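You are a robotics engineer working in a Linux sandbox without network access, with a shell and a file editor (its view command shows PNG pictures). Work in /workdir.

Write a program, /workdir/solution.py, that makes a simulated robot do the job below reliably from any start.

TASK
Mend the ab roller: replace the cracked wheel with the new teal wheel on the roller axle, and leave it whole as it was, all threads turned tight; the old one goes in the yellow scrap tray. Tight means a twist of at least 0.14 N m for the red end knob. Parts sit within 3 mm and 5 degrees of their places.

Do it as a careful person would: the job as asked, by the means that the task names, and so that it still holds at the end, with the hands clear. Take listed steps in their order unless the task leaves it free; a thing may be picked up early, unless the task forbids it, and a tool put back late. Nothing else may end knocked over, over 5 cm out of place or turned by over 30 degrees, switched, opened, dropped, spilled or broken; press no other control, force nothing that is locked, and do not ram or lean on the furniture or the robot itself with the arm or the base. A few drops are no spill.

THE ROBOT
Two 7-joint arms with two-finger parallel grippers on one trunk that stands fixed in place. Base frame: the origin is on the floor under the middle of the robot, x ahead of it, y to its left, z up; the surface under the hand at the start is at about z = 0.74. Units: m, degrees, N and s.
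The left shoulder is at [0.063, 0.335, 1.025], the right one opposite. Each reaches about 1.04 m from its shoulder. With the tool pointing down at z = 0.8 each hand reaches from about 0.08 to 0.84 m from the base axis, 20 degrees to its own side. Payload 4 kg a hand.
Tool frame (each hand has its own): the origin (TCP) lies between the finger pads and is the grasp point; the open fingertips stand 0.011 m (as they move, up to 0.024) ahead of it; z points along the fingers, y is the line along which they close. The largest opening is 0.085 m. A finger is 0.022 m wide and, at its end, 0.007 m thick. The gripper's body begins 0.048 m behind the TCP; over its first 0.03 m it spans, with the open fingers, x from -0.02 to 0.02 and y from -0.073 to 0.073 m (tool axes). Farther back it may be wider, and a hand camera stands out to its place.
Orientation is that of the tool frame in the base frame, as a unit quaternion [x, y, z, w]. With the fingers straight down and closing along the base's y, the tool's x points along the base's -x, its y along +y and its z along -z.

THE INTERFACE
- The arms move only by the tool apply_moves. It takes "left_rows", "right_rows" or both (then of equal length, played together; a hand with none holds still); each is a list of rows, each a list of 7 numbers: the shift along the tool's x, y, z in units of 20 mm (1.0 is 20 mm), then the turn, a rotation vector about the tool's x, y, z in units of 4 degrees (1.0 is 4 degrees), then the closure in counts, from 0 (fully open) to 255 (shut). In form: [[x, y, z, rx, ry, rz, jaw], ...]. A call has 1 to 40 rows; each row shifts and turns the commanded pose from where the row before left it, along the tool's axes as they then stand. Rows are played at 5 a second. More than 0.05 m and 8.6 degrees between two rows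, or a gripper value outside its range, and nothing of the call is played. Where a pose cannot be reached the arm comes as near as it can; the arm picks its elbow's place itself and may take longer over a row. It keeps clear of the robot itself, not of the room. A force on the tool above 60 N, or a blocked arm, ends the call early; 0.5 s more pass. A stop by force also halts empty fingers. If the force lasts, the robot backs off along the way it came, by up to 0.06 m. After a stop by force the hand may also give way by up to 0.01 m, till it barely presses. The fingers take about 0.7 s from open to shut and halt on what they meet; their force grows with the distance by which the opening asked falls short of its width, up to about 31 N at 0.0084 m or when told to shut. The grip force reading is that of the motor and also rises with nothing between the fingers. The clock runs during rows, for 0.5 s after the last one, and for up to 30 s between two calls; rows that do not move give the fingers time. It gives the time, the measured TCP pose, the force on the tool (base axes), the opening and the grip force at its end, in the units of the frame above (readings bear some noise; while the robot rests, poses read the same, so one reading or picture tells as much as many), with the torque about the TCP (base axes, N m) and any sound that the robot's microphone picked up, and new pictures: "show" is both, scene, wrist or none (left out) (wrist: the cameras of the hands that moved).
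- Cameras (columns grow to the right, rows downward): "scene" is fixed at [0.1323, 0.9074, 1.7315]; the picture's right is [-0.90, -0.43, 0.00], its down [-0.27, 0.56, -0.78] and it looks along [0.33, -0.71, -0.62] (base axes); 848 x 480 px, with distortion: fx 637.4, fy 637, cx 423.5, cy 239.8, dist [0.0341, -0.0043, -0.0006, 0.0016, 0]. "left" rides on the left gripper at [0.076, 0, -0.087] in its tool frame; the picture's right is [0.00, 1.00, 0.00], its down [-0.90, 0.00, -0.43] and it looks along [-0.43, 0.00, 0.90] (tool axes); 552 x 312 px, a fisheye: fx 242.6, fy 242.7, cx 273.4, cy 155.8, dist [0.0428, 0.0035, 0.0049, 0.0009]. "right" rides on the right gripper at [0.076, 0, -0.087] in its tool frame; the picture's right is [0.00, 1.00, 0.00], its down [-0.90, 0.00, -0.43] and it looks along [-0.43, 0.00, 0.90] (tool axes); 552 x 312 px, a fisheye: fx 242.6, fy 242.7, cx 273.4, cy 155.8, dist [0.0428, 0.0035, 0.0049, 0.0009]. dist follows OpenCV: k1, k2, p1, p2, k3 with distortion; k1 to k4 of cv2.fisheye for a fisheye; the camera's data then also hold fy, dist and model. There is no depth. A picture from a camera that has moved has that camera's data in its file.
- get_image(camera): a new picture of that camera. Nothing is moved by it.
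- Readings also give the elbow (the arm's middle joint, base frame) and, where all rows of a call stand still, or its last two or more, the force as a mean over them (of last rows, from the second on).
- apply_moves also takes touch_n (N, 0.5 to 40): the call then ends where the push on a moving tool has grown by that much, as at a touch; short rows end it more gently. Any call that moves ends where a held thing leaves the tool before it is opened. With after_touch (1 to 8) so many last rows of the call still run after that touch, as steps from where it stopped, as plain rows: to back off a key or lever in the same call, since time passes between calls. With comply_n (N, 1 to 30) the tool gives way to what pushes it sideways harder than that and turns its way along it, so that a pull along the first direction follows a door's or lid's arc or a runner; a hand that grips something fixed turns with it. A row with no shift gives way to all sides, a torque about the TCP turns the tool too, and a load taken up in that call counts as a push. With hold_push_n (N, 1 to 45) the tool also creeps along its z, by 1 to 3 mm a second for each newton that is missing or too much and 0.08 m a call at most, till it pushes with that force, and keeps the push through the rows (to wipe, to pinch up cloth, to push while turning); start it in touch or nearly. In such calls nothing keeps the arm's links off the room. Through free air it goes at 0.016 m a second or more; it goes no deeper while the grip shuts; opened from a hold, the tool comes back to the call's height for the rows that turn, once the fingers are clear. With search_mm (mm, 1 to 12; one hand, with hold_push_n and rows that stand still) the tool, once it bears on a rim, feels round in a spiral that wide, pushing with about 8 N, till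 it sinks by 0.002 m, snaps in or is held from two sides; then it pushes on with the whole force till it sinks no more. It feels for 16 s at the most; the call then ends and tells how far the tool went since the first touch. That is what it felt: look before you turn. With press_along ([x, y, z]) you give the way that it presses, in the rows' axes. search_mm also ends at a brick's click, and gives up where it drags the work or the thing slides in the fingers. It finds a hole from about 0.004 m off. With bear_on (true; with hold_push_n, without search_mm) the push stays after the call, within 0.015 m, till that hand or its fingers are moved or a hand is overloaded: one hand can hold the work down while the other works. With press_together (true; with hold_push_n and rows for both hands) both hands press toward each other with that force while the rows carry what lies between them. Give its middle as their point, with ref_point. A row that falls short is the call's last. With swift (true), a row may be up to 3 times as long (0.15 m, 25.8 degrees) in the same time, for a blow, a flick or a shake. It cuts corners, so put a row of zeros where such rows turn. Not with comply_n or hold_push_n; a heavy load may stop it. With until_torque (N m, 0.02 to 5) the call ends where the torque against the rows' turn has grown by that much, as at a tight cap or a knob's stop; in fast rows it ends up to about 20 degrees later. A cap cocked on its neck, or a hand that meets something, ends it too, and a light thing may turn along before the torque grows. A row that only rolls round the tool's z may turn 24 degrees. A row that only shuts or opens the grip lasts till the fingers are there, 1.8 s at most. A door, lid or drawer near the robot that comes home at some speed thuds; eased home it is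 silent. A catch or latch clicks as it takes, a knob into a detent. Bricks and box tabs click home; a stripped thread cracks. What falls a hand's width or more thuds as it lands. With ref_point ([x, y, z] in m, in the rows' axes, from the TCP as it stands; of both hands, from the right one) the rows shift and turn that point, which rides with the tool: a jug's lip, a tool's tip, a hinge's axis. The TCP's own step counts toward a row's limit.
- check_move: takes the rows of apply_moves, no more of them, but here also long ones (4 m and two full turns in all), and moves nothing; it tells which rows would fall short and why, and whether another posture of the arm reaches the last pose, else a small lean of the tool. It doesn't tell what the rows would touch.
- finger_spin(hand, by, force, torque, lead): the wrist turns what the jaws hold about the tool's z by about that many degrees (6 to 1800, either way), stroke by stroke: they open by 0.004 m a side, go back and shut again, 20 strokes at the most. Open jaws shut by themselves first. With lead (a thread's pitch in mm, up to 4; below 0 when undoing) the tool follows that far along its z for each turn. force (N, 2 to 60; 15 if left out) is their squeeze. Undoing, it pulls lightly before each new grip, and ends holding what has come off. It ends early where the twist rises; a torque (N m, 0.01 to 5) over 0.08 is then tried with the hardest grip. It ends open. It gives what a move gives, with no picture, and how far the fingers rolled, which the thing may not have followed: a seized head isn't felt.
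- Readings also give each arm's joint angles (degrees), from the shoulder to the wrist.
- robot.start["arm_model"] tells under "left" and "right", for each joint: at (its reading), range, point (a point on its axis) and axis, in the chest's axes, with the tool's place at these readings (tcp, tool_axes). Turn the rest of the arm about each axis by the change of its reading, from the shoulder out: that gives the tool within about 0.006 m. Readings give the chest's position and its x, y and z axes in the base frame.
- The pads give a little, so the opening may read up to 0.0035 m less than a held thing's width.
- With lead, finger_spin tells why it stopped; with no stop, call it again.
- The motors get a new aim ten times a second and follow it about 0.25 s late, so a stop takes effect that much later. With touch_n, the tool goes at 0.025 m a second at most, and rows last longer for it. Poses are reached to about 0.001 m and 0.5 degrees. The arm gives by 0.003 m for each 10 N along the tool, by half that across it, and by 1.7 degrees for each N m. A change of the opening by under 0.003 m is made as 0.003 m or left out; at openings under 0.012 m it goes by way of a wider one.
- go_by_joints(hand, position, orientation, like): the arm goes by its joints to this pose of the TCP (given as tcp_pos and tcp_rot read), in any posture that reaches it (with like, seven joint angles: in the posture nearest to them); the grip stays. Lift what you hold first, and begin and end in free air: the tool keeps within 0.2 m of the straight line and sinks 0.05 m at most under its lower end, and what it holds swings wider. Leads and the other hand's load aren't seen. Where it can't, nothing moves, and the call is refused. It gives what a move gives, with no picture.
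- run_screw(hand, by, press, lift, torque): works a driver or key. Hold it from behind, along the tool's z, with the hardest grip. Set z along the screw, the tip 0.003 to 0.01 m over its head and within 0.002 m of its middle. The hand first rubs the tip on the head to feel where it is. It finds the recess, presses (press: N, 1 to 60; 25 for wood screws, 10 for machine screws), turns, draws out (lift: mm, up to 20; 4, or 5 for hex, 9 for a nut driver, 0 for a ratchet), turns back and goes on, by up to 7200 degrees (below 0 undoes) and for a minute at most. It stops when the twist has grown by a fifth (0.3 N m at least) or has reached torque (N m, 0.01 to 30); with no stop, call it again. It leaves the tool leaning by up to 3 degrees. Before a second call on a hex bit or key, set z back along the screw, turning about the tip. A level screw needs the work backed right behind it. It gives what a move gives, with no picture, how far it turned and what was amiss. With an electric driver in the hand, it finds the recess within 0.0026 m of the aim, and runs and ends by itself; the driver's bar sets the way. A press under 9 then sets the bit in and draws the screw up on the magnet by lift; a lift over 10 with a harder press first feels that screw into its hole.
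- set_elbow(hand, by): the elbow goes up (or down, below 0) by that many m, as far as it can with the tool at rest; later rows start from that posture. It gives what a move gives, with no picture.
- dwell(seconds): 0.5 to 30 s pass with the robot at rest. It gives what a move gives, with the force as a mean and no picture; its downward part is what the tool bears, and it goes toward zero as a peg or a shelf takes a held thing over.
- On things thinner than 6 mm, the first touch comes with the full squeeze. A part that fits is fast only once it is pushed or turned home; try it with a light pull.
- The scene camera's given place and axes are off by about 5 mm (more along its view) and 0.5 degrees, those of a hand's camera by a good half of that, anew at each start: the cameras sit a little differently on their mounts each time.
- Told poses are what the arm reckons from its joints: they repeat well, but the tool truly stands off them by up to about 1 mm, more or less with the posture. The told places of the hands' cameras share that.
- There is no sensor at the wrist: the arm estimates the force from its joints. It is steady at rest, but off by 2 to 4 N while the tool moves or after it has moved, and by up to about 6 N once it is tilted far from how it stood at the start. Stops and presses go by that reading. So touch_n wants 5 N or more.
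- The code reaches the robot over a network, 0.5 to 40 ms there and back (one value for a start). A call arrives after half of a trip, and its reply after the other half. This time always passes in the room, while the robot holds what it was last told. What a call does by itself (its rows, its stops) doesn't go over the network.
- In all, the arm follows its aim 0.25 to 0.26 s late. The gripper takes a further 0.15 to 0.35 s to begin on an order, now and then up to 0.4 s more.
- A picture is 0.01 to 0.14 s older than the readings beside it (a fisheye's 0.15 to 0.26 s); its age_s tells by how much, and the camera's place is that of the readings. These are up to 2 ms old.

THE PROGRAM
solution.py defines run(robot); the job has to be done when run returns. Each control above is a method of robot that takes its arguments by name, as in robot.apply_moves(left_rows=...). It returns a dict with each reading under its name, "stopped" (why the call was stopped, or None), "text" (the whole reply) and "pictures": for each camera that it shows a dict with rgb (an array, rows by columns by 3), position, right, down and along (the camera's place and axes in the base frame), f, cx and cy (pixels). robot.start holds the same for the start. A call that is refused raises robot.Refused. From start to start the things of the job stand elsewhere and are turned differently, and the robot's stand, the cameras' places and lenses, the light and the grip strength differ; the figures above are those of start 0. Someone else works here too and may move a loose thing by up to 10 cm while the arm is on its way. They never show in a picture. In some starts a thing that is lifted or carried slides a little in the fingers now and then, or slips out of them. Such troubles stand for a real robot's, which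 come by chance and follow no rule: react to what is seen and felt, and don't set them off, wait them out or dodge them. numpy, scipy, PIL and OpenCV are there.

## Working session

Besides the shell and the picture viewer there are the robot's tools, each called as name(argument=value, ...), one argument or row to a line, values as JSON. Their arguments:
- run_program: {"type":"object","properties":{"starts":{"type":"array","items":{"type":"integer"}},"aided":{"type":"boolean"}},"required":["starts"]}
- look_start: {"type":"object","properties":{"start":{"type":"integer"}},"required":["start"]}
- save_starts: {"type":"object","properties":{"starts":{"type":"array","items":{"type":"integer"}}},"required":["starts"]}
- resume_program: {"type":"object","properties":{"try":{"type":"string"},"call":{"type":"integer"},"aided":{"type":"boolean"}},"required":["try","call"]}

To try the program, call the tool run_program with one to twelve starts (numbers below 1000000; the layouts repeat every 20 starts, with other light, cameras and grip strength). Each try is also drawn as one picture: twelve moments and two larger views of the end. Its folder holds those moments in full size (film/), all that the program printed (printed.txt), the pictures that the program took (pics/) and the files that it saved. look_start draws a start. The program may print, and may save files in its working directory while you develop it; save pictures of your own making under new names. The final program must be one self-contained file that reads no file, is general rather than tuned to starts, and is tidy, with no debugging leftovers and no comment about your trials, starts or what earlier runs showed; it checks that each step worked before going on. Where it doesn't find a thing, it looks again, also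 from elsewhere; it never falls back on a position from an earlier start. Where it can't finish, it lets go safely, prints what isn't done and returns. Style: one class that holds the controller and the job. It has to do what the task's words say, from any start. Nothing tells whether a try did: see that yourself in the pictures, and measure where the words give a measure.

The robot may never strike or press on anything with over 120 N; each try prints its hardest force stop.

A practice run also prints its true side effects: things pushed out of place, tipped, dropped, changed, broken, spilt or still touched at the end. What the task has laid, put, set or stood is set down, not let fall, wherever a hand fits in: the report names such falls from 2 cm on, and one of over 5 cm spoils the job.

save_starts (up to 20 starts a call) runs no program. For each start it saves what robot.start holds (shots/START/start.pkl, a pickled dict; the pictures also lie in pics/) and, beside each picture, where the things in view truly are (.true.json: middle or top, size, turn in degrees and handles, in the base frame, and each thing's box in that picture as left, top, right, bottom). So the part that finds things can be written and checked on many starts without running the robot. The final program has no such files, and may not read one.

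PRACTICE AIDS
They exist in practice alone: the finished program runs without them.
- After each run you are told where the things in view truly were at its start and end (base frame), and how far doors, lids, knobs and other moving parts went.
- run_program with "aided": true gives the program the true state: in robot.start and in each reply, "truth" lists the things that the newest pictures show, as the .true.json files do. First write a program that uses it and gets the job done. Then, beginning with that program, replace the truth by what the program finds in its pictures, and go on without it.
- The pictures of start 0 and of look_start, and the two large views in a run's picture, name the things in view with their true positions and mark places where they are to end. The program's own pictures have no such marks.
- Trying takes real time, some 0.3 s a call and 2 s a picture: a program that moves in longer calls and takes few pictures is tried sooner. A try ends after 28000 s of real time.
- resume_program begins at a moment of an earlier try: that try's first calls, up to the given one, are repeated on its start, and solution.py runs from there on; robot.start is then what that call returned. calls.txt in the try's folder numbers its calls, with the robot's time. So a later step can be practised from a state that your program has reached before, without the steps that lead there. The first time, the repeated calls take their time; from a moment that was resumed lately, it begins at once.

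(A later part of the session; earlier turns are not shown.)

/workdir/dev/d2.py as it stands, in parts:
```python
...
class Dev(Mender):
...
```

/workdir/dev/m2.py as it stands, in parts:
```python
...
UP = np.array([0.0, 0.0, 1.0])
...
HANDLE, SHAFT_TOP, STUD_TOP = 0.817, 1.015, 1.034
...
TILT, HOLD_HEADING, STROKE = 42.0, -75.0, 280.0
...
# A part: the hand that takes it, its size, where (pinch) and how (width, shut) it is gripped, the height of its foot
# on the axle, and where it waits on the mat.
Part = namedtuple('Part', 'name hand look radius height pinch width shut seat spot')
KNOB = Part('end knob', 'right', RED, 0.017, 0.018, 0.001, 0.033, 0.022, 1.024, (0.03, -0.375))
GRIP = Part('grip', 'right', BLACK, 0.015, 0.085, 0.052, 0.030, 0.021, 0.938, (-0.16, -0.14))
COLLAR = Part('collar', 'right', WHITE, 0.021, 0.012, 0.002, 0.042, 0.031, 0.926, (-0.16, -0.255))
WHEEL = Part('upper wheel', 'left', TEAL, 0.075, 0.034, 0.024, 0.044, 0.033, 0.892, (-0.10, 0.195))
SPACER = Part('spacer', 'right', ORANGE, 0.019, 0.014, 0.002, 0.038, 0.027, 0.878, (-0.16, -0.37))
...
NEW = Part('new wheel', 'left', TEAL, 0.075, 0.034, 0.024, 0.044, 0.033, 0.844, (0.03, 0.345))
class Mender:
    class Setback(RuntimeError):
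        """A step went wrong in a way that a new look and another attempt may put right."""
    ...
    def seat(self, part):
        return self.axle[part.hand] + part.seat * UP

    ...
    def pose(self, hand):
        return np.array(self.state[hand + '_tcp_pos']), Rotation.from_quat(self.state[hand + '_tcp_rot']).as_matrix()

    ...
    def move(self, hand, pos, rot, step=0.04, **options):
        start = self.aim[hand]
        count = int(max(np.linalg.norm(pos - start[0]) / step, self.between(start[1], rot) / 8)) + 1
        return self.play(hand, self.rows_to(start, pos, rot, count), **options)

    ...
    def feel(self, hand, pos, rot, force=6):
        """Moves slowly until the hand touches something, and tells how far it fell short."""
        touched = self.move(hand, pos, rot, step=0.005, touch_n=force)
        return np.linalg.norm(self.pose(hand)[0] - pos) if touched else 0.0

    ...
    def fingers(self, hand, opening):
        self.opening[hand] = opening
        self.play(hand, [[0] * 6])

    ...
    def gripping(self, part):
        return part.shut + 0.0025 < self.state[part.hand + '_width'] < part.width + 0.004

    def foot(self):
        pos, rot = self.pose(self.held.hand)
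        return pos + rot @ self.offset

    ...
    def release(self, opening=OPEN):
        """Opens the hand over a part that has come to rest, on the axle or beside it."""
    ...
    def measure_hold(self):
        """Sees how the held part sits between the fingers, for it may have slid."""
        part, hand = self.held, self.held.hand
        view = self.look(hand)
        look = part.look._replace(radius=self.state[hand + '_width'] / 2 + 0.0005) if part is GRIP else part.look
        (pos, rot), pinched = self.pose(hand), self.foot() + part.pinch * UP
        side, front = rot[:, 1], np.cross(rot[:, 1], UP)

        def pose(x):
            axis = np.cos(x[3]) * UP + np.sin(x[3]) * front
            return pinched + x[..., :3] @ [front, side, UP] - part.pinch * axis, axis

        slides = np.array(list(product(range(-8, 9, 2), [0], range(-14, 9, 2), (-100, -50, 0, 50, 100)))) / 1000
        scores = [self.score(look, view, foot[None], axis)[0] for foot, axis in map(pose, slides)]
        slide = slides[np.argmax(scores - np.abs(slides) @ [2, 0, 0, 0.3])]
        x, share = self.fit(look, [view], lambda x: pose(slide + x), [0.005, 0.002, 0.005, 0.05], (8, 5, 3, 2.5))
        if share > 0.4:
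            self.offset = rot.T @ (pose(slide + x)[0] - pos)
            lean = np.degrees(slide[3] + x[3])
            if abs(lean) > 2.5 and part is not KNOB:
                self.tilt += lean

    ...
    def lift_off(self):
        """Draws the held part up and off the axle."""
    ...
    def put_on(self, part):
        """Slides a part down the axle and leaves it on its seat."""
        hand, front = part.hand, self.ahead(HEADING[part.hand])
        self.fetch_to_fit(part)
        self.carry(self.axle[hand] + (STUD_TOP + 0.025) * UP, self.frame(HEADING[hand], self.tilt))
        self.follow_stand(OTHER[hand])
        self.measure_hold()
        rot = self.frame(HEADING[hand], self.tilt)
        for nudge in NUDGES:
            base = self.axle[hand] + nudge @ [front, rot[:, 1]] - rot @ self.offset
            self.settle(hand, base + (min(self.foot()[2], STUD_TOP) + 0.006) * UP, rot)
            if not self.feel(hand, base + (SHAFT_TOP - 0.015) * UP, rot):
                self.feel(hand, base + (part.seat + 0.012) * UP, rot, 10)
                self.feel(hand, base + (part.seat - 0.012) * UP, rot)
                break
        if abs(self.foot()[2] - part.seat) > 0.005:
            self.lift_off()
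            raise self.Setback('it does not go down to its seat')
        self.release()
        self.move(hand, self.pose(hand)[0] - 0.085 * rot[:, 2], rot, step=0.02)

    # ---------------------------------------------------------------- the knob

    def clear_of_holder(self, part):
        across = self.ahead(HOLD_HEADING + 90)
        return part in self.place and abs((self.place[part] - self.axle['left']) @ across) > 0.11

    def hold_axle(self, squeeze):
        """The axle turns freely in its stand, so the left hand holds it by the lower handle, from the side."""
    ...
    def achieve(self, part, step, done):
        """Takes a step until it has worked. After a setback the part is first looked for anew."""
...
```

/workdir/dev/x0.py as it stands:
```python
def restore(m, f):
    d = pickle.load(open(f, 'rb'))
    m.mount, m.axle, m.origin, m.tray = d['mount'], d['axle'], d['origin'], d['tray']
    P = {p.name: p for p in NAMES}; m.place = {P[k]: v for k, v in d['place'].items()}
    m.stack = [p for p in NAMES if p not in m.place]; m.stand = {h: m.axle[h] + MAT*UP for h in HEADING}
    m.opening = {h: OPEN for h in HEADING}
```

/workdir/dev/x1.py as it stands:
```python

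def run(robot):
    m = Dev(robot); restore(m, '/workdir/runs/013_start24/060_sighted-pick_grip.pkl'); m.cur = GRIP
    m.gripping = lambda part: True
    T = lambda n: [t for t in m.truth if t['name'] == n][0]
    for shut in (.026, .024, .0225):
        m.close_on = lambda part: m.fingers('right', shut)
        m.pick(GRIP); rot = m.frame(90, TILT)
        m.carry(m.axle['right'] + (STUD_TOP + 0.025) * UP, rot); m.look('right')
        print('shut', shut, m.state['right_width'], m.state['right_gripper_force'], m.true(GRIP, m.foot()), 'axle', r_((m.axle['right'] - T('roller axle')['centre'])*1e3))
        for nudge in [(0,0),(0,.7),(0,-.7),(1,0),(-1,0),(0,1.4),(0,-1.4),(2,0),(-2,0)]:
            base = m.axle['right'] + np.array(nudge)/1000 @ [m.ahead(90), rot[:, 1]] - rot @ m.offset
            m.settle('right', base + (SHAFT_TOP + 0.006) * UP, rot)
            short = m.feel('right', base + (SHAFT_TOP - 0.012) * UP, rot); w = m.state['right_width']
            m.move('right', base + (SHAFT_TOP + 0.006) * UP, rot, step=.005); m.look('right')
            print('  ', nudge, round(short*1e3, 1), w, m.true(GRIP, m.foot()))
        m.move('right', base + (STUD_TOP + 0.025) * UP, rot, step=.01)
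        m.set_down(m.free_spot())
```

```bash
cd /workdir; python3 - <<'E'
s=open('dev/m2.py').read()
def rep(a,b):
    global s
    assert s.count(a)==1,(s.count(a),a); s=s.replace(a,b)
rep("0.052, 0.030, 0.021, 0.938","0.052, 0.030, 0.026, 0.938")
rep("""# on the axle, and where it waits on the mat.
""","""# on the axle, and where it waits on the mat. The grip is of foam and is held lightly, so that its bore stays round.
""")
rep("""        return part.shut + 0.0025 < self.state[part.hand + '_width'] < part.width + 0.004
""","""        width, force = self.state[part.hand + '_width'], self.state[part.hand + '_gripper_force']
        return width < part.width + 0.004 and (width > part.shut + 0.001 or force > 1)
""")
rep('''        """Sees how the held part sits between the fingers, for it may have slid."""
        part, hand = self.held, self.held.hand
        view = self.look(hand)
        look = part.look._replace(radius=self.state[hand + '_width'] / 2 + 0.0005) if part is GRIP else part.look
''','''        """Sees how the held part sits between the fingers, for it may have slid. Squeezed foam has no outline to go by."""
        part, hand, look = self.held, self.held.hand, self.held.look
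        if part is GRIP:
            return
        view = self.look(hand)
''')
rep('''            if not self.feel(hand, base + (SHAFT_TOP - 0.015) * UP, rot):
                self.feel(hand, base + (part.seat + 0.012) * UP, rot, 10)
                self.feel(hand, base + (part.seat - 0.012) * UP, rot)
                break
        if abs(self.foot()[2] - part.seat) > 0.005:
            self.lift_off()
            raise self.Setback('it does not go down to its seat')
        self.release()
        self.move(hand, self.pose(hand)[0] - 0.085 * rot[:, 2], rot, step=0.02)
''','''            if not self.feel(hand, base + (SHAFT_TOP - 0.015) * UP, rot):
                break
        else:
            self.lift_off()
            raise self.Setback('it does not go onto the axle')
        # Pulling at a jammed part would draw the axle out of its stand. In a lighter grip the part rights itself.
        for squeeze in (0.003, 0.002, 0.0015):
            if not self.feel(hand, base + (part.seat + 0.012) * UP, rot, 10):
                break
            self.fingers(hand, part.shut if part is GRIP else part.width - squeeze)
        self.feel(hand, base + (part.seat - 0.012) * UP, rot)
        seated = abs(self.foot()[2] - part.seat) < 0.007
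        self.release()
        self.move(hand, self.pose(hand)[0] - 0.085 * rot[:, 2], rot, step=0.02)
        if not seated:
            raise self.Setback('it was not felt to reach its seat')
''')
open('dev/m2.py','w').write(s)
E
cd runs; for r in 20 22; do grep STEP 013_start$r/log.txt | sed -n '8,9p'; t=$(grep "STEP.*new wheel put_on" 013_start$r/log.txt | cut -d' ' -f2); grep " $t s" 013_start$r/calls.txt; ls 013_start$r/*pick_newwheel.pkl; done
```

```text
STEP 437.6 new wheel put_on
STEP 474.2 spacer put_on
266 437.6 s dwell
267 437.6 s get_image
013_start20/018_sighted-pick_newwheel.pkl
013_start20/019_sighted-pick_newwheel.pkl
013_start20/040_sighted-pick_newwheel.pkl
013_start20/041_sighted-pick_newwheel.pkl
STEP 431.7 new wheel put_on
STEP 469.8 spacer put_on
266 431.7 s dwell
267 431.7 s get_image
013_start22/018_sighted-pick_newwheel.pkl
013_start22/019_sighted-pick_newwheel.pkl
013_start22/040_sighted-pick_newwheel.pkl
013_start22/041_sighted-pick_newwheel.pkl
```

```bash
cd /workdir; python3 - <<'E'
s=open('dev/m2.py').read()
a=s[s.index("        for squeeze in (0.003, 0.002, 0.0015):"):s.index("        self.feel(hand, base + (part.seat - 0.012) * UP, rot)\n")]
s=s.replace(a,'''        if self.feel(hand, base + (part.seat + 0.012) * UP, rot, 10):
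            self.fingers(hand, part.width - 0.004)
            self.feel(hand, base + (part.seat + 0.012) * UP, rot, 10)
''')
open('dev/m2.py','w').write(s)
open('dev/x1.py','w').write('''
def run(robot):
    m = Dev(robot); restore(m, '/workdir/runs/013_start20/040_sighted-pick_newwheel.pkl'); m.stack = []
    mh = m.measure_hold
    for part, lean in ((NEW, 7), (SPACER, 0), (WHEEL, -7), (COLLAR, 8), (GRIP, -6)):
        def faulty():
            mh(); m.tilt = TILT + lean; m.measure_hold = mh
        m.measure_hold = faulty
        m.achieve(part, m.put_on, m.stack.__contains__)
''')
E
cat dev/m2.py dev/d2.py dev/x0.py dev/x1.py > solution.py
```

```text
(no output)
```

resume_program(
  try="013_start20",
  call=267,
  aided=true,
)

```text
start 20: the program ran to its end; ended at 628 s after 142 calls; force stops 0; side effects: none; picture: runs/016_start20/film.png
truly, at the start (base frame, m): teal wheel middle [0.578, 0.221, 0.765], turned 140.0 degrees; orange spacer middle [0.59, 0.03, 0.885], turned -90.0 degrees; teal wheel middle [0.59, 0.03, 0.909], turned -90.0 degrees; white collar middle [0.59, 0.03, 0.932], turned -90.0 degrees; black grip middle [0.59, 0.03, 0.98], turned -90.0 degrees; red end knob middle [0.59, 0.03, 1.033], turned -90.0 degrees; cracked wheel middle [0.59, 0.03, 0.861], turned -90.0 degrees; scrap top [0.6, -0.185, 0.752], turned -90.0 degrees; roller axle middle [0.59, 0.03, 0.894], turned -90.0 degrees; yellow scrap tray middle [0.6, -0.185, 0.762], turned -90.0 degrees
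truly, at the end (base frame, m): teal wheel middle [0.591, 0.03, 0.861], turned 140.0 degrees; orange spacer middle [0.591, 0.03, 0.885], turned -90.0 degrees; teal wheel middle [0.59, 0.03, 0.909], turned -90.0 degrees; white collar middle [0.59, 0.03, 0.932], turned -91.0 degrees; black grip middle [0.59, 0.029, 0.98], turned -90.0 degrees; red end knob middle [0.615, -0.347, 0.757], turned 90.0 degrees; cracked wheel middle [0.598, -0.189, 0.769], turned -89.0 degrees; roller axle middle [0.59, 0.03, 0.894], turned -91.0 degrees; repair stand middle [0.59, 0.03, 0.773], turned -90.0 degrees; leaflet middle [0.815, 0.03, 0.873], turned -90.0 degrees; ab roller board middle [0.54, 0.03, 0.744], turned -90.0 degrees; yellow scrap tray middle [0.6, -0.185, 0.762], turned -90.0 degrees
```

```bash
cd /workdir/runs; grep -E "STEP|TOUCH|HOLD|PRINT|jaw|!!|axle" 016_start20/log.txt | sed -E 's/ J \[[^]]*\]//' | cut -c1-150 | head -70
```

```text
STEP 437.6 new wheel put_on
LOOK 1 446.5 left sighted-pick_newwheel w 0.0644 axle ([0.591, 0.03, 0.894], -89.0)
LOOK 2 451.7 left sighted-pick_newwheel w 0.0644 axle ([0.591, 0.03, 0.894], -89.0)
  jaw l 0.033 0.044 29.5 [-1.5, -0.9, 0.2]
LOOK 3 461.9 right follow_stand-follow_stand_newwheel w 0.0644 axle ([0.591, 0.03, 0.894], -89.0)
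LOOK 4 463.4 left measure_hold-measure_hold_newwheel w 0.044 axle ([0.591, 0.03, 0.894], -89.0)
  HOLD new wheel change [0.1, -0.1, 0.2] tilt 42.0 share 0.9 err [0.2, 1.4, 0.1] tilt 0
  go l [0.5897, 0.0444, 0.8787] err [-0.3, -0.5, 12.4] 0.1 F [-2.4, -1.9, -2.4] TOUCH foot 0.8444
  jaw l 0.065 0.0652 0.0 [-1.9, -1.2, -1.1]
STEP 479.6 spacer put_on
LOOK 5 488.5 right sighted-pick_spacer w 0.0644 axle ([0.591, 0.029, 0.894], -91.0)
LOOK 6 492.2 right sighted-pick_spacer w 0.0644 axle ([0.591, 0.029, 0.894], -91.0)
  jaw r 0.027 0.0361 29.4 [-3.3, -0.8, 0.2]
LOOK 7 503.8 left follow_stand-follow_stand_spacer w 0.0652 axle ([0.591, 0.029, 0.894], -91.0)
LOOK 8 505.1 right measure_hold-measure_hold_spacer w 0.0361 axle ([0.591, 0.029, 0.894], -91.0)
  HOLD spacer change [0.9, 0.0, -0.2] tilt 42.0 share 0.95 err [2.0, -0.1, 0.4] tilt 0
  go r [0.5905, 0.022, 0.8928] err [-0.2, 0.8, 12.3] 0.4 F [-1.7, 0.2, 0.9] TOUCH foot 0.8783
  jaw r 0.065 0.0652 0.1 [-2.8, 0.4, -0.4]
STEP 520.4 upper wheel put_on
LOOK 9 527.0 left sighted-pick_upperwheel w 0.0652 axle ([0.591, 0.029, 0.894], -91.0)
LOOK 10 529.2 left sighted-pick_upperwheel w 0.0652 axle ([0.591, 0.029, 0.894], -91.0)
  jaw l 0.033 0.042 24.3 [0.1, -0.4, 0.1]
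LOOK 11 539.0 right follow_stand-follow_stand_upperwheel w 0.0652 axle ([0.591, 0.029, 0.894], -91.0)
LOOK 12 540.3 left measure_hold-measure_hold_upperwheel w 0.0417 axle ([0.591, 0.029, 0.894], -91.0)
  HOLD upper wheel change [-0.1, 0.4, -5.1] tilt 42.0 share 0.92 err [-0.0, 1.6, -0.3] tilt 0
  go l [0.5899, 0.0311, 1.0542] err [0.1, -0.0, 0.9] 0.1 F [-2.1, -0.9, -0.1] TOUCH foot 1.0009
  go l [0.5899, 0.0291, 0.9342] err [-0.6, 1.0, 12.4] 0.3 F [-1.9, -1.5, -2.3] TOUCH foot 0.8924
  jaw l 0.065 0.0644 0.0 [-2.1, -1.9, 0.2]
STEP 557.1 collar put_on
LOOK 13 564.8 right sighted-pick_collar w 0.0652 axle ([0.591, 0.03, 0.894], -91.0)
LOOK 14 569.2 right sighted-pick_collar w 0.0652 axle ([0.591, 0.03, 0.894], -91.0)
  jaw r 0.031 0.04 26.6 [-2.4, -0.1, 1.6]
LOOK 15 579.9 left follow_stand-follow_stand_collar w 0.0644 axle ([0.591, 0.03, 0.894], -91.0)
LOOK 16 581.7 right measure_hold-measure_hold_collar w 0.04 axle ([0.591, 0.03, 0.894], -91.0)
  HOLD collar change [0.7, 0.1, -0.5] tilt 42.0 share 0.9 err [1.1, -1.1, 0.1] tilt 0
  go r [0.5907, 0.0185, 0.94] err [0.7, 1.0, 14.8] 0.4 F [-4.0, -0.8, 1.8] TOUCH foot 0.9288
  jaw r 0.065 0.0652 0.1 [-2.3, -0.5, 1.1]
STEP 595.4 grip put_on
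LOOK 17 600.8 right sighted-pick_grip w 0.0652 axle ([0.591, 0.03, 0.894], -91.0)
LOOK 18 604.5 right sighted-pick_grip w 0.0652 axle ([0.591, 0.03, 0.894], -91.0)
  jaw r 0.026 0.0272 2.3 [-2.9, -0.4, 1.0]
LOOK 19 614.8 left follow_stand-follow_stand_grip w 0.0644 axle ([0.591, 0.03, 0.894], -91.0)
  HOLD grip change [0.0, 0.0, 0.0] tilt 42.0 share 0.73 err [0.7, 0.1, 0.4] tilt 0
  go r [0.5914, 0.0288, 1.0044] err [0.2, -0.4, 12.2] 0.1 F [-3.4, -1.7, 0.4] TOUCH foot 0.9382
  jaw r 0.065 0.0652 0.0 [-3.3, -0.8, -0.5]
```

```bash
cd /workdir; python3 - <<'E'
s=open('dev/m2.py').read()
a=s[s.index("        # Pulling at a jammed part would"):s.index("        self.feel(hand, base + (part.seat - 0.012) * UP, rot)\n")]
s=s.replace(a,'''        self.feel(hand, base + (part.seat + 0.012) * UP, rot, 10)
''')
s=s.replace('''        """Slides a part down the axle and leaves it on its seat."""''','''        """Slides a part down the axle to its seat. One that jams is let go, as a pull would draw the axle from its stand."""''')
open('dev/m2.py','w').write(s)
E
cat dev/m2.py dev/d2.py > solution.py
```

```text
(no output)
```

run_program(
  starts=[32,33,34,35,36,37,38,39,46,40,41,42],
  aided=true,
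)

```text
start 32: the program ran to its end; ended at 871 s after 540 calls; force stops 0; side effects: none; picture: runs/017_start32/film.png
truly, at the start (base frame, m): teal wheel middle [0.547, 0.114, 0.765], turned -36.0 degrees; orange spacer middle [0.64, -0.07, 0.885], turned -90.0 degrees; teal wheel middle [0.64, -0.07, 0.909], turned -90.0 degrees; white collar middle [0.64, -0.07, 0.932], turned -90.0 degrees; black grip middle [0.64, -0.07, 0.98], turned -90.0 degrees; red end knob middle [0.64, -0.07, 1.033], turned -90.0 degrees; cracked wheel middle [0.64, -0.07, 0.861], turned -90.0 degrees; scrap top [0.65, -0.285, 0.752], turned -90.0 degrees
truly, at the end (base frame, m): teal wheel middle [0.639, -0.071, 0.861], turned -79.0 degrees; orange spacer middle [0.639, -0.071, 0.885], turned -133.0 degrees; teal wheel middle [0.639, -0.07, 0.909], turned -133.0 degrees; white collar middle [0.638, -0.071, 0.932], turned -133.0 degrees; black grip middle [0.638, -0.07, 0.98], turned -133.0 degrees; red end knob middle [0.639, -0.07, 1.033], turned -55.0 degrees; cracked wheel middle [0.652, -0.291, 0.769], turned -90.0 degrees; scrap top [0.65, -0.285, 0.752], turned -90.0 degrees; roller axle middle [0.639, -0.07, 0.894], turned -133.0 degrees; yellow scrap tray middle [0.65, -0.285, 0.762], turned -90.0 degrees; repair stand middle [0.639, -0.07, 0.773], turned -90.0 degrees; ab roller board middle [0.59, -0.07, 0.744], turned -90.0 degrees; leaflet middle [0.865, -0.07, 0.873], turned -90.0 degrees
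upper wheel: it slipped out of the fingers; trying again
upper wheel: it slipped out of the fingers; trying again
The roller is mended, its knob is tight and the cracked wheel lies in the tray.

start 33: the program ran to its end; ended at 797 s after 500 calls; force stops 0; side effects: none; picture: runs/017_start33/film.png
truly, at the start (base frame, m): teal wheel middle [0.465, 0.117, 0.765], turned 71.0 degrees; orange spacer middle [0.49, -0.07, 0.885], turned -90.0 degrees; teal wheel middle [0.49, -0.07, 0.909], turned -90.0 degrees; white collar middle [0.49, -0.07, 0.932], turned -90.0 degrees; black grip middle [0.49, -0.07, 0.98], turned -90.0 degrees; red end knob middle [0.49, -0.07, 1.033], turned -90.0 degrees; cracked wheel middle [0.49, -0.07, 0.861], turned -90.0 degrees; scrap top [0.5, -0.285, 0.752], turned -90.0 degrees; roller axle middle [0.49, -0.07, 0.894], turned -90.0 degrees; repair stand middle [0.49, -0.07, 0.773], turned -90.0 degrees; ab roller board middle [0.44, -0.07, 0.744], turned -90.0 degrees; leaflet middle [0.715, -0.07, 0.873], turned -90.0 degrees
truly, at the end (base frame, m): teal wheel middle [0.49, -0.07, 0.861], turned -7.0 degrees; orange spacer middle [0.49, -0.071, 0.885], turned -167.0 degrees; teal wheel middle [0.49, -0.071, 0.909], turned -166.0 degrees; white collar middle [0.49, -0.071, 0.932], turned -166.0 degrees; black grip middle [0.489, -0.07, 0.98], turned -165.0 degrees; red end knob middle [0.49, -0.071, 1.033], turned -90.0 degrees; cracked wheel middle [0.504, -0.289, 0.769], turned -87.0 degrees; scrap top [0.5, -0.285, 0.752], turned -90.0 degrees; roller axle middle [0.49, -0.071, 0.894], turned -165.0 degrees; yellow scrap tray middle [0.5, -0.285, 0.762], turned -90.0 degrees; repair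 stand middle [0.49, -0.07, 0.773], turned -90.0 degrees; ab roller board middle [0.44, -0.07, 0.744], turned -90.0 degrees; leaflet middle [0.715, -0.07, 0.873], turned -90.0 degrees
The roller is mended, its knob is tight and the cracked wheel lies in the tray.

start 34: the program ran to its end; ended at 801 s after 525 calls; force stops 0; side effects: none; picture: runs/017_start34/film.png
truly, at the start (base frame, m): teal wheel middle [0.391, 0.118, 0.765], turned 27.0 degrees; orange spacer middle [0.49, -0.07, 0.885], turned -90.0 degrees; teal wheel middle [0.49, -0.07, 0.909], turned -90.0 degrees; white collar middle [0.49, -0.07, 0.932], turned -90.0 degrees; black grip middle [0.49, -0.07, 0.98], turned -90.0 degrees; red end knob middle [0.49, -0.07, 1.033], turned -90.0 degrees; cracked wheel middle [0.49, -0.07, 0.861], turned -90.0 degrees; scrap top [0.5, -0.285, 0.752], turned -90.0 degrees; roller axle middle [0.49, -0.07, 0.894], turned -90.0 degrees; yellow scrap tray middle [0.5, -0.285, 0.762], turned -90.0 degrees; repair stand middle [0.49, -0.07, 0.773], turned -90.0 degrees
truly, at the end (base frame, m): teal wheel middle [0.49, -0.071, 0.861], turned -44.0 degrees; orange spacer middle [0.49, -0.072, 0.885], turned -158.0 degrees; teal wheel middle [0.491, -0.072, 0.909], turned -155.0 degrees; white collar middle [0.49, -0.072, 0.932], turned -157.0 degrees; black grip middle [0.491, -0.072, 0.98], turned -157.0 degrees; red end knob middle [0.49, -0.071, 1.033], turned -81.0 degrees; cracked wheel middle [0.502, -0.288, 0.769], turned -86.0 degrees; scrap top [0.5, -0.285, 0.752], turned -90.0 degrees; roller axle middle [0.49, -0.071, 0.894], turned -157.0 degrees; yellow scrap tray middle [0.5, -0.285, 0.762], turned -90.0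 degrees; repair stand middle [0.49, -0.071, 0.773], turned -90.0 degrees; ab roller board middle [0.44, -0.07, 0.744], turned -90.0 degrees; leaflet middle [0.715, -0.07, 0.873], turned -90.0 degrees
new wheel: it is not where it was; trying again
The roller is mended, its knob is tight and the cracked wheel lies in the tray.

start 35: the program ran to its end; ended at 818 s after 521 calls; force stops 0; side effects: none; picture: runs/017_start35/film.png
truly, at the start (base frame, m): teal wheel middle [0.493, 0.206, 0.765], turned -19.0 degrees; orange spacer middle [0.49, -0.07, 0.885], turned -90.0 degrees; teal wheel middle [0.49, -0.07, 0.909], turned -90.0 degrees; white collar middle [0.49, -0.07, 0.932], turned -90.0 degrees; black grip middle [0.49, -0.07, 0.98], turned -90.0 degrees; red end knob middle [0.49, -0.07, 1.033], turned -90.0 degrees; cracked wheel middle [0.49, -0.07, 0.861], turned -90.0 degrees; scrap top [0.5, -0.285, 0.752], turned -90.0 degrees; roller axle middle [0.49, -0.07, 0.894], turned -90.0 degrees; repair stand middle [0.49, -0.07, 0.773], turned -90.0 degrees; ab roller board middle [0.44, -0.07, 0.744], turned -90.0 degrees; leaflet middle [0.715, -0.07, 0.873], turned -90.0 degrees
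truly, at the end (base frame, m): teal wheel middle [0.489, -0.07, 0.861], turned -94.0 degrees; orange spacer middle [0.489, -0.071, 0.885], turned -163.0 degrees; teal wheel middle [0.489, -0.071, 0.909], turned -163.0 degrees; white collar middle [0.489, -0.071, 0.932], turned -163.0 degrees; black grip middle [0.489, -0.07, 0.98], turned -164.0 degrees; red end knob middle [0.489, -0.07, 1.033], turned -88.0 degrees; cracked wheel middle [0.501, -0.291, 0.769], turned -88.0 degrees; scrap top [0.5, -0.285, 0.752], turned -90.0 degrees; roller axle middle [0.489, -0.07, 0.894], turned -163.0 degrees; yellow scrap tray middle [0.5, -0.285, 0.762], turned -90.0 degrees; repair stand middle [0.489, -0.07, 0.773], turned -90.0 degrees; ab roller board middle [0.44, -0.07, 0.744], turned -90.0 degrees; leaflet middle [0.715, -0.07, 0.873], turned -90.0 degrees
grip: it slipped out of the fingers; trying again
The roller is mended, its knob is tight and the cracked wheel lies in the tray.

start 36: the program ran to its end; ended at 818 s after 518 calls; force stops 0; side effects: none; picture: runs/017_start36/film.png
truly, at the start (base frame, m): teal wheel middle [0.488, 0.208, 0.765], turned -3.0 degrees; orange spacer middle [0.54, -0.02, 0.885], turned -90.0 degrees; teal wheel middle [0.54, -0.02, 0.909], turned -90.0 degrees; white collar middle [0.54, -0.02, 0.932], turned -90.0 degrees; black grip middle [0.54, -0.02, 0.98], turned -90.0 degrees; red end knob middle [0.54, -0.02, 1.033], turned -90.0 degrees; cracked wheel middle [0.54, -0.02, 0.861], turned -90.0 degrees; scrap top [0.55, -0.235, 0.752], turned -90.0 degrees; roller axle middle [0.54, -0.02, 0.894], turned -90.0 degrees; repair stand middle [0.54, -0.02, 0.773], turned -90.0 degrees
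truly, at the end (base frame, m): teal wheel middle [0.539, -0.02, 0.861], turned -39.0 degrees; teal wheel middle [0.539, -0.02, 0.909], turned -126.0 degrees; white collar middle [0.54, -0.021, 0.932], turned -125.0 degrees; black grip middle [0.539, -0.021, 0.98], turned -126.0 degrees; red end knob middle [0.54, -0.02, 1.033], turned -48.0 degrees; cracked wheel middle [0.552, -0.232, 0.769], turned -88.0 degrees; scrap top [0.55, -0.235, 0.752], turned -90.0 degrees; roller axle middle [0.54, -0.02, 0.894], turned -125.0 degrees; yellow scrap tray middle [0.55, -0.235, 0.762], turned -90.0 degrees; repair stand middle [0.54, -0.02, 0.773], turned -90.0 degrees; ab roller board middle [0.49, -0.02, 0.744], turned -90.0 degrees; leaflet middle [0.765, -0.02, 0.873], turned -90.0 degrees
upper wheel: it is not where it was; trying again
The roller is mended, its knob is tight and the cracked wheel lies in the tray.

start 37: the program ran to its end; ended at 806 s after 507 calls; force stops 0; side effects: none; picture: runs/017_start37/film.png
truly, at the start (base frame, m): teal wheel middle [0.526, 0.145, 0.765], turned 177.0 degrees; orange spacer middle [0.54, -0.02, 0.885], turned -90.0 degrees; teal wheel middle [0.54, -0.02, 0.909], turned -90.0 degrees; white collar middle [0.54, -0.02, 0.932], turned -90.0 degrees; black grip middle [0.54, -0.02, 0.98], turned -90.0 degrees; red end knob middle [0.54, -0.02, 1.033], turned -90.0 degrees; cracked wheel middle [0.54, -0.02, 0.861], turned -90.0 degrees; scrap top [0.55, -0.235, 0.752], turned -90.0 degrees; roller axle middle [0.54, -0.02, 0.894], turned -90.0 degrees; yellow scrap tray middle [0.55, -0.235, 0.762], turned -90.0 degrees
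truly, at the end (base frame, m): teal wheel middle [0.54, -0.021, 0.861], turned 100.0 degrees; orange spacer middle [0.541, -0.021, 0.885], turned -166.0 degrees; teal wheel middle [0.54, -0.021, 0.909], turned -166.0 degrees; white collar middle [0.541, -0.021, 0.932], turned -167.0 degrees; black grip middle [0.54, -0.021, 0.98], turned -166.0 degrees; red end knob middle [0.54, -0.021, 1.033], turned -89.0 degrees; cracked wheel middle [0.554, -0.241, 0.769], turned -90.0 degrees; scrap top [0.55, -0.235, 0.752], turned -90.0 degrees; roller axle middle [0.54, -0.021, 0.894], turned -165.0 degrees; yellow scrap tray middle [0.55, -0.235, 0.762], turned -90.0 degrees; repair stand middle [0.54, -0.02, 0.773], turned -90.0 degrees; ab roller board middle [0.49, -0.02, 0.744], turned -90.0 degrees; leaflet middle [0.765, -0.02, 0.873], turned -90.0 degrees
collar: it slipped out of the fingers; trying again
upper wheel: it slipped out of the fingers; trying again
The roller is mended, its knob is tight and the cracked wheel lies in the tray.

start 38: the program ran to its end; ended at 793 s after 511 calls; force stops 0; side effects: none; picture: runs/017_start38/film.png
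truly, at the start (base frame, m): teal wheel middle [0.505, 0.18, 0.765], turned -112.0 degrees; orange spacer middle [0.49, -0.12, 0.885], turned -90.0 degrees; teal wheel middle [0.49, -0.12, 0.909], turned -90.0 degrees; white collar middle [0.49, -0.12, 0.932], turned -90.0 degrees; black grip middle [0.49, -0.12, 0.98], turned -90.0 degrees; red end knob middle [0.49, -0.12, 1.033], turned -90.0 degrees; cracked wheel middle [0.49, -0.12, 0.861], turned -90.0 degrees; scrap top [0.5, -0.335, 0.752], turned -90.0 degrees; roller axle middle [0.49, -0.12, 0.894], turned -90.0 degrees; repair stand middle [0.49, -0.12, 0.773], turned -90.0 degrees; ab roller board middle [0.44, -0.12, 0.744], turned -90.0 degrees; leaflet middle [0.715, -0.12, 0.873], turned -90.0 degrees
truly, at the end (base frame, m): teal wheel middle [0.489, -0.121, 0.861], turned -175.0 degrees; orange spacer middle [0.49, -0.121, 0.885], turned -153.0 degrees; teal wheel middle [0.49, -0.121, 0.909], turned -153.0 degrees; white collar middle [0.49, -0.121, 0.932], turned -153.0 degrees; black grip middle [0.49, -0.12, 0.98], turned -153.0 degrees; red end knob middle [0.49, -0.121, 1.033], turned -77.0 degrees; cracked wheel middle [0.504, -0.343, 0.769], turned -87.0 degrees; scrap top [0.5, -0.335, 0.752], turned -90.0 degrees; roller axle middle [0.49, -0.121, 0.894], turned -151.0 degrees; yellow scrap tray middle [0.5, -0.335, 0.762], turned -90.0 degrees; repair stand middle [0.49, -0.12, 0.773], turned -90.0 degrees; ab roller board middle [0.44, -0.12, 0.744], turned -90.0 degrees; leaflet middle [0.715, -0.12, 0.873], turned -90.0 degrees
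The roller is mended, its knob is tight and the cracked wheel lies in the tray.

start 39: the program ran to its end; ended at 827 s after 530 calls; force stops 0; side effects: none; picture: runs/017_start39/film.png
truly, at the start (base frame, m): teal wheel middle [0.561, 0.25, 0.765], turned 17.0 degrees; orange spacer middle [0.54, -0.02, 0.885], turned -90.0 degrees; teal wheel middle [0.54, -0.02, 0.909], turned -90.0 degrees; white collar middle [0.54, -0.02, 0.932], turned -90.0 degrees; black grip middle [0.54, -0.02, 0.98], turned -90.0 degrees; red end knob middle [0.54, -0.02, 1.033], turned -90.0 degrees; cracked wheel middle [0.54, -0.02, 0.861], turned -90.0 degrees; scrap top [0.55, -0.235, 0.752], turned -90.0 degrees; roller axle middle [0.54, -0.02, 0.894], turned -90.0 degrees; repair stand middle [0.54, -0.02, 0.773], turned -90.0 degrees; ab roller board middle [0.49, -0.02, 0.744], turned -90.0 degrees; yellow scrap tray middle [0.55, -0.235, 0.762], turned -90.0 degrees
truly, at the end (base frame, m): teal wheel middle [0.54, -0.021, 0.861], turned -26.0 degrees; teal wheel middle [0.54, -0.021, 0.909], turned -131.0 degrees; white collar middle [0.54, -0.021, 0.932], turned -132.0 degrees; black grip middle [0.539, -0.02, 0.98], turned -132.0 degrees; red end knob middle [0.54, -0.021, 1.033], turned -54.0 degrees; cracked wheel middle [0.554, -0.241, 0.769], turned -90.0 degrees; scrap top [0.55, -0.235, 0.752], turned -90.0 degrees; roller axle middle [0.54, -0.021, 0.894], turned -131.0 degrees; yellow scrap tray middle [0.55, -0.235, 0.762], turned -90.0 degrees; repair stand middle [0.54, -0.02, 0.773], turned -90.0 degrees; ab roller board middle [0.49, -0.02, 0.744], turned -90.0 degrees; leaflet middle [0.765, -0.02, 0.873], turned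 -90.0 degrees
new wheel: it is not where it was; trying again
The roller is mended, its knob is tight and the cracked wheel lies in the tray.

start 46: the program ran to its end; ended at 853 s after 534 calls; force stops 0; side effects: none; picture: runs/017_start46/film.png
truly, at the start (base frame, m): teal wheel middle [0.659, 0.285, 0.765], turned 179.0 degrees; orange spacer middle [0.64, -0.02, 0.885], turned -90.0 degrees; teal wheel middle [0.64, -0.02, 0.909], turned -90.0 degrees; white collar middle [0.64, -0.02, 0.932], turned -90.0 degrees; black grip middle [0.64, -0.02, 0.98], turned -90.0 degrees; red end knob middle [0.64, -0.02, 1.033], turned -90.0 degrees; cracked wheel middle [0.64, -0.02, 0.861], turned -90.0 degrees; scrap top [0.65, -0.235, 0.752], turned -90.0 degrees; roller axle middle [0.64, -0.02, 0.894], turned -90.0 degrees
truly, at the end (base frame, m): teal wheel middle [0.64, -0.021, 0.861], turned 162.0 degrees; orange spacer middle [0.64, -0.021, 0.885], turned -106.0 degrees; teal wheel middle [0.64, -0.02, 0.909], turned -106.0 degrees; white collar middle [0.64, -0.021, 0.932], turned -106.0 degrees; black grip middle [0.64, -0.02, 0.98], turned -106.0 degrees; red end knob middle [0.64, -0.02, 1.033], turned -27.0 degrees; cracked wheel middle [0.651, -0.239, 0.769], turned -89.0 degrees; scrap top [0.65, -0.235, 0.752], turned -90.0 degrees; roller axle middle [0.64, -0.02, 0.894], turned -106.0 degrees; yellow scrap tray middle [0.65, -0.235, 0.762], turned -90.0 degrees; repair stand middle [0.64, -0.02, 0.773], turned -90.0 degrees; ab roller board middle [0.59, -0.02, 0.744], turned -90.0 degrees; leaflet middle [0.865, -0.02, 0.873], turned -90.0 degrees
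upper wheel: it slipped out of the fingers; trying again
The roller is mended, its knob is tight and the cracked wheel lies in the tray.

start 40: the program ran to its end; ended at 838 s after 512 calls; force stops 0; side effects: none; picture: runs/017_start40/film.png
truly, at the start (base frame, m): teal wheel middle [0.578, 0.221, 0.765], turned 140.0 degrees; orange spacer middle [0.59, 0.03, 0.885], turned -90.0 degrees; teal wheel middle [0.59, 0.03, 0.909], turned -90.0 degrees; white collar middle [0.59, 0.03, 0.932], turned -90.0 degrees; black grip middle [0.59, 0.03, 0.98], turned -90.0 degrees; red end knob middle [0.59, 0.03, 1.033], turned -90.0 degrees; cracked wheel middle [0.59, 0.03, 0.861], turned -90.0 degrees; scrap top [0.6, -0.185, 0.752], turned -90.0 degrees; roller axle middle [0.59, 0.03, 0.894], turned -90.0 degrees; ab roller board middle [0.54, 0.03, 0.744], turned -90.0 degrees; repair stand middle [0.59, 0.03, 0.773], turned -90.0 degrees
truly, at the end (base frame, m): teal wheel middle [0.59, 0.029, 0.861], turned 36.0 degrees; teal wheel middle [0.59, 0.029, 0.909], turned 166.0 degrees; white collar middle [0.59, 0.029, 0.932], turned 166.0 degrees; black grip middle [0.589, 0.029, 0.98], turned 167.0 degrees; red end knob middle [0.59, 0.029, 1.033], turned -115.0 degrees; cracked wheel middle [0.604, -0.19, 0.769], turned -89.0 degrees; scrap top [0.6, -0.185, 0.752], turned -90.0 degrees; roller axle middle [0.59, 0.029, 0.894], turned 166.0 degrees; yellow scrap tray middle [0.6, -0.185, 0.762], turned -90.0 degrees; repair stand middle [0.59, 0.03, 0.773], turned -90.0 degrees; ab roller board middle [0.54, 0.03, 0.744], turned -90.0 degrees; leaflet middle [0.815, 0.03, 0.873], turned -90.0 degrees
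The roller is mended, its knob is tight and the cracked wheel lies in the tray.

start 41: the program ran to its end; ended at 793 s after 512 calls; force stops 0; side effects: none; picture: runs/017_start41/film.png
truly, at the start (base frame, m): teal wheel middle [0.506, 0.21, 0.765], turned 156.0 degrees; orange spacer middle [0.49, -0.07, 0.885], turned -90.0 degrees; teal wheel middle [0.49, -0.07, 0.909], turned -90.0 degrees; white collar middle [0.49, -0.07, 0.932], turned -90.0 degrees; black grip middle [0.49, -0.07, 0.98], turned -90.0 degrees; red end knob middle [0.49, -0.07, 1.033], turned -90.0 degrees; cracked wheel middle [0.49, -0.07, 0.861], turned -90.0 degrees; scrap top [0.5, -0.285, 0.752], turned -90.0 degrees; roller axle middle [0.49, -0.07, 0.894], turned -90.0 degrees; repair stand middle [0.49, -0.07, 0.773], turned -90.0 degrees; ab roller board middle [0.44, -0.07, 0.744], turned -90.0 degrees; yellow scrap tray middle [0.5, -0.285, 0.762], turned -90.0 degrees; leaflet middle [0.715, -0.07, 0.873], turned -90.0 degrees
truly, at the end (base frame, m): teal wheel middle [0.49, -0.07, 0.861], turned 115.0 degrees; orange spacer middle [0.49, -0.07, 0.885], turned -129.0 degrees; teal wheel middle [0.49, -0.07, 0.909], turned -128.0 degrees; white collar middle [0.49, -0.07, 0.932], turned -130.0 degrees; black grip middle [0.491, -0.07, 0.98], turned -129.0 degrees; red end knob middle [0.49, -0.07, 1.033], turned -52.0 degrees; cracked wheel middle [0.502, -0.289, 0.769], turned -86.0 degrees; scrap top [0.5, -0.285, 0.752], turned -90.0 degrees; roller axle middle [0.49, -0.07, 0.894], turned -127.0 degrees; yellow scrap tray middle [0.5, -0.285, 0.762], turned -90.0 degrees; repair stand middle [0.49, -0.07, 0.773], turned -90.0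 degrees; ab roller board middle [0.44, -0.07, 0.744], turned -90.0 degrees; leaflet middle [0.715, -0.07, 0.873], turned -90.0 degrees
The roller is mended, its knob is tight and the cracked wheel lies in the tray.

start 42: the program ran to its end; ended at 875 s after 563 calls; force stops 0; side effects: none; picture: runs/017_start42/film.png
truly, at the start (base frame, m): teal wheel middle [0.56, 0.264, 0.765], turned 178.0 degrees; orange spacer middle [0.54, 0.03, 0.885], turned -90.0 degrees; teal wheel middle [0.54, 0.03, 0.909], turned -90.0 degrees; white collar middle [0.54, 0.03, 0.932], turned -90.0 degrees; black grip middle [0.54, 0.03, 0.98], turned -90.0 degrees; red end knob middle [0.54, 0.03, 1.033], turned -90.0 degrees; cracked wheel middle [0.54, 0.03, 0.861], turned -90.0 degrees; scrap top [0.55, -0.185, 0.752], turned -90.0 degrees; roller axle middle [0.54, 0.03, 0.894], turned -90.0 degrees; yellow scrap tray middle [0.55, -0.185, 0.762], turned -90.0 degrees; repair stand middle [0.54, 0.03, 0.773], turned -90.0 degrees; ab roller board middle [0.49, 0.03, 0.744], turned -90.0 degrees
truly, at the end (base frame, m): teal wheel middle [0.54, 0.03, 0.861], turned 102.0 degrees; teal wheel middle [0.54, 0.03, 0.909], turned -163.0 degrees; white collar middle [0.54, 0.03, 0.932], turned -162.0 degrees; black grip middle [0.54, 0.03, 0.98], turned -161.0 degrees; red end knob middle [0.54, 0.029, 1.033], turned -86.0 degrees; cracked wheel middle [0.555, -0.188, 0.769], turned -89.0 degrees; scrap top [0.55, -0.185, 0.752], turned -90.0 degrees; roller axle middle [0.54, 0.029, 0.894], turned -162.0 degrees; yellow scrap tray middle [0.55, -0.185, 0.762], turned -90.0 degrees; repair stand middle [0.54, 0.03, 0.773], turned -90.0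 degrees; ab roller board middle [0.49, 0.03, 0.744], turned -90.0 degrees; leaflet middle [0.767, 0.03, 0.873], turned -90.0 degrees
upper wheel: it is not where it was; trying again
upper wheel: it slipped out of the fingers; trying again
grip: stopped in row 1 (right hand): the held thing left the tool; the commanded pose is now the measured one; trying again
The roller is mended, its knob is tight and the cracked wheel lies in the tray.
```

```bash
cd /workdir/runs; f(){ sed -E 's/ J \[[^]]*\]//; s/; the commanded pose.*//; s/ axle \(.*//' | cut -c1-140; }; echo 42; grep -B6 -A9 '!!.*row 1 ' 017_start42/log.txt | f; for s in 32 35 37 46 42; do echo == $s; grep -B2 -E '!!|slipped' 017_start$s/log.txt | f; grep -A1 "LOOK.*search" 017_start$s/log.txt | tail -n +3| grep LOC | f; done
```

```text
42
  LOC drum 121 [0.3824, -0.1138, 0.748] share 0.81 score 0.96 err [0.4, -0.8, 0.5] tilt 0
  go r [0.3824, -0.1219, 0.8504] err [0.5, -1.0, 0.2] 0.2 F [-1.2, -0.9, -0.6]  
  go r [0.3824, -0.1219, 0.8504] err [0.2, 0.1, 0.1] 0.1 F [-1.0, -1.1, -0.4]  
LOOK 63 618.9 right sighted-pick_grip w 0.0651
  LOC drum 9 [0.3826, -0.1138, 0.748] share 0.78 score 0.97 err [0.6, -0.8, 0.5] tilt 0
  go r [0.3824, -0.1219, 0.8254] err [0.5, -0.3, -0.5] 0.1 F [-1.4, 0.5, 0.5]  
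  !! 622.9 apply_moves stopped in row 1 (right hand): the held thing left the tool
PRINT grip: stopped in row 1 (right hand): the held thing left the tool
  jaw r 0.065 0.0649 0.1 [-1.0, -0.4, 0.8]
  go r [0.3832, -0.1559, 0.8929] err [-0.0, 0.1, 0.4] 0.1 F [-0.9, -1.2, -0.4]  
  go r [0.3832, -0.1558, 1.085] err [0.0, -0.1, -0.7] 0.1 F [-0.5, -1.0, -0.2]  
  go r [0.3824, -0.1138, 1.085] err [-0.1, 0.5, -0.2] 0.2 F [-0.3, -1.5, -0.4]  
LOOK 64 630.7 right search_grip w 0.0649
  LOC drum 5820 [0.3821, -0.1133, 0.748] share 1.0 score 0.92 err [0.1, -0.3, 0.5] tilt 0
  WAY (90.0, 42.0) room 0.0357
  go r [0.3821, -0.1547, 1.085] err [0.1, 0.4, -0.4] 0.3 F [-0.2, -1.6, -0.3]  
== 32
  go l [0.6395, -0.0627, 0.9401] err [0.4, -0.1, -0.5] 0.3 F [2.8, 0.0, 2.0]  
  jaw l 0.033 0.042 35.7 [2.7, -0.2, 1.8]
  !! 348.5 apply_moves stopped in row 6 (left hand): the held thing left the tool
PRINT upper wheel: it slipped out of the fingers; trying again
--
  go l [0.6395, -0.0627, 0.9401] err [-0.2, -0.1, -0.1] 0.1 F [3.2, -1.4, 1.1]  
  jaw l 0.033 0.0416 34.5 [2.8, -1.6, 1.6]
  !! 365.9 apply_moves stopped in row 8 (left hand): the held thing left the tool
PRINT upper wheel: it slipped out of the fingers; trying again
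  LOC ring 49 [0.6382, -0.0696, 0.892] share 0.96 score 0.94 err [-0.8, 0.4, 0.0] tilt 0
  LOC ring 49 [0.6378, -0.0695, 0.892] share 0.97 score 0.94 err [-1.2, 0.5, 0.0] tilt 0
== 35
  go r [0.3281, -0.2164, 0.8254] err [0.3, 0.5, 0.4] 0.3 F [-1.0, -0.3, 1.8]  
  jaw r 0.026 0.0243 24.3 [-0.6, 0.6, 1.9]
  !! 577.3 apply_moves stopped in row 1 (right hand): the held thing left the tool
PRINT grip: it slipped out of the fingers; trying again
  LOC drum 5830 [0.3278, -0.2081, 0.748] share 1.0 score 0.91 err [-0.2, 1.9, 0.5] tilt 0
== 37
  HOLD collar change [-0.9, -0.3, 0.3] tilt 42.0 share 0.83 err [-1.9, -0.9, 0.2] tilt 0
  SPOT [-0.16, -0.255, 0.748]
  !! 311.1 apply_moves stopped in row 8 (right hand): the held thing left the tool
PRINT collar: it slipped out of the fingers; trying again
--
  SPOT [-0.1, 0.195, 0.748]
  go l [0.4374, 0.1817, 1.1062] err [-0.3, -0.7, -0.4] 0.3 F [-0.8, -1.5, -1.5]  
  !! 342.2 apply_moves stopped in row 7 (left hand): the held thing left the tool
PRINT upper wheel: it slipped out of the fingers; trying again
  LOC washer 5643 [0.3768, -0.2774, 0.748] share 0.98 score 0.98 err [-1.2, -0.4, 0.0] tilt 0
  LOC ring 5908 [0.4415, 0.1742, 0.748] share 1.0 score 0.83 err [-0.5, -0.8, 0.0] tilt 0
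== 46
  jaw l 0.033 0.042 28.2 [0.8, 0.8, 0.9]
  go l [0.5416, 0.1806, 0.8161] err [-0.2, -0.2, -0.2] 0.2 F [0.7, 0.3, -3.7]  
  !! 528.3 apply_moves stopped in row 8 (left hand): the held thing left the tool
PRINT upper wheel: it slipped out of the fingers; trying again
  LOC ring 5898 [0.5413, 0.1709, 0.748] share 1.0 score 0.85 err [0.3, -0.1, 0.0] tilt 0
== 42
  jaw l 0.033 0.042 21.9 [-0.9, -1.4, -1.4]
  go l [0.5329, 0.2363, 0.8161] err [-0.1, -0.3, -0.1] 0.3 F [0.3, 0.0, -3.6]  
  !! 534.5 apply_moves stopped in row 5 (left hand): the held thing left the tool
PRINT upper wheel: it slipped out of the fingers; trying again
--
  LOC drum 9 [0.3826, -0.1138, 0.748] share 0.78 score 0.97 err [0.6, -0.8, 0.5] tilt 0
  go r [0.3824, -0.1219, 0.8254] err [0.5, -0.3, -0.5] 0.1 F [-1.4, 0.5, 0.5]  
  !! 622.9 apply_moves stopped in row 1 (right hand): the held thing left the tool
  LOC ring 5896 [0.5324, 0.2301, 0.748] share 1.0 score 0.87 err [0.4, 0.1, 0.0] tilt 0
  LOC ring 5904 [0.5371, 0.2315, 0.748] share 1.0 score 0.84 err [1.1, -0.5, 0.0] tilt 0
  LOC drum 5820 [0.3821, -0.1133, 0.748] share 1.0 score 0.92 err [0.1, -0.3, 0.5] tilt 0
```

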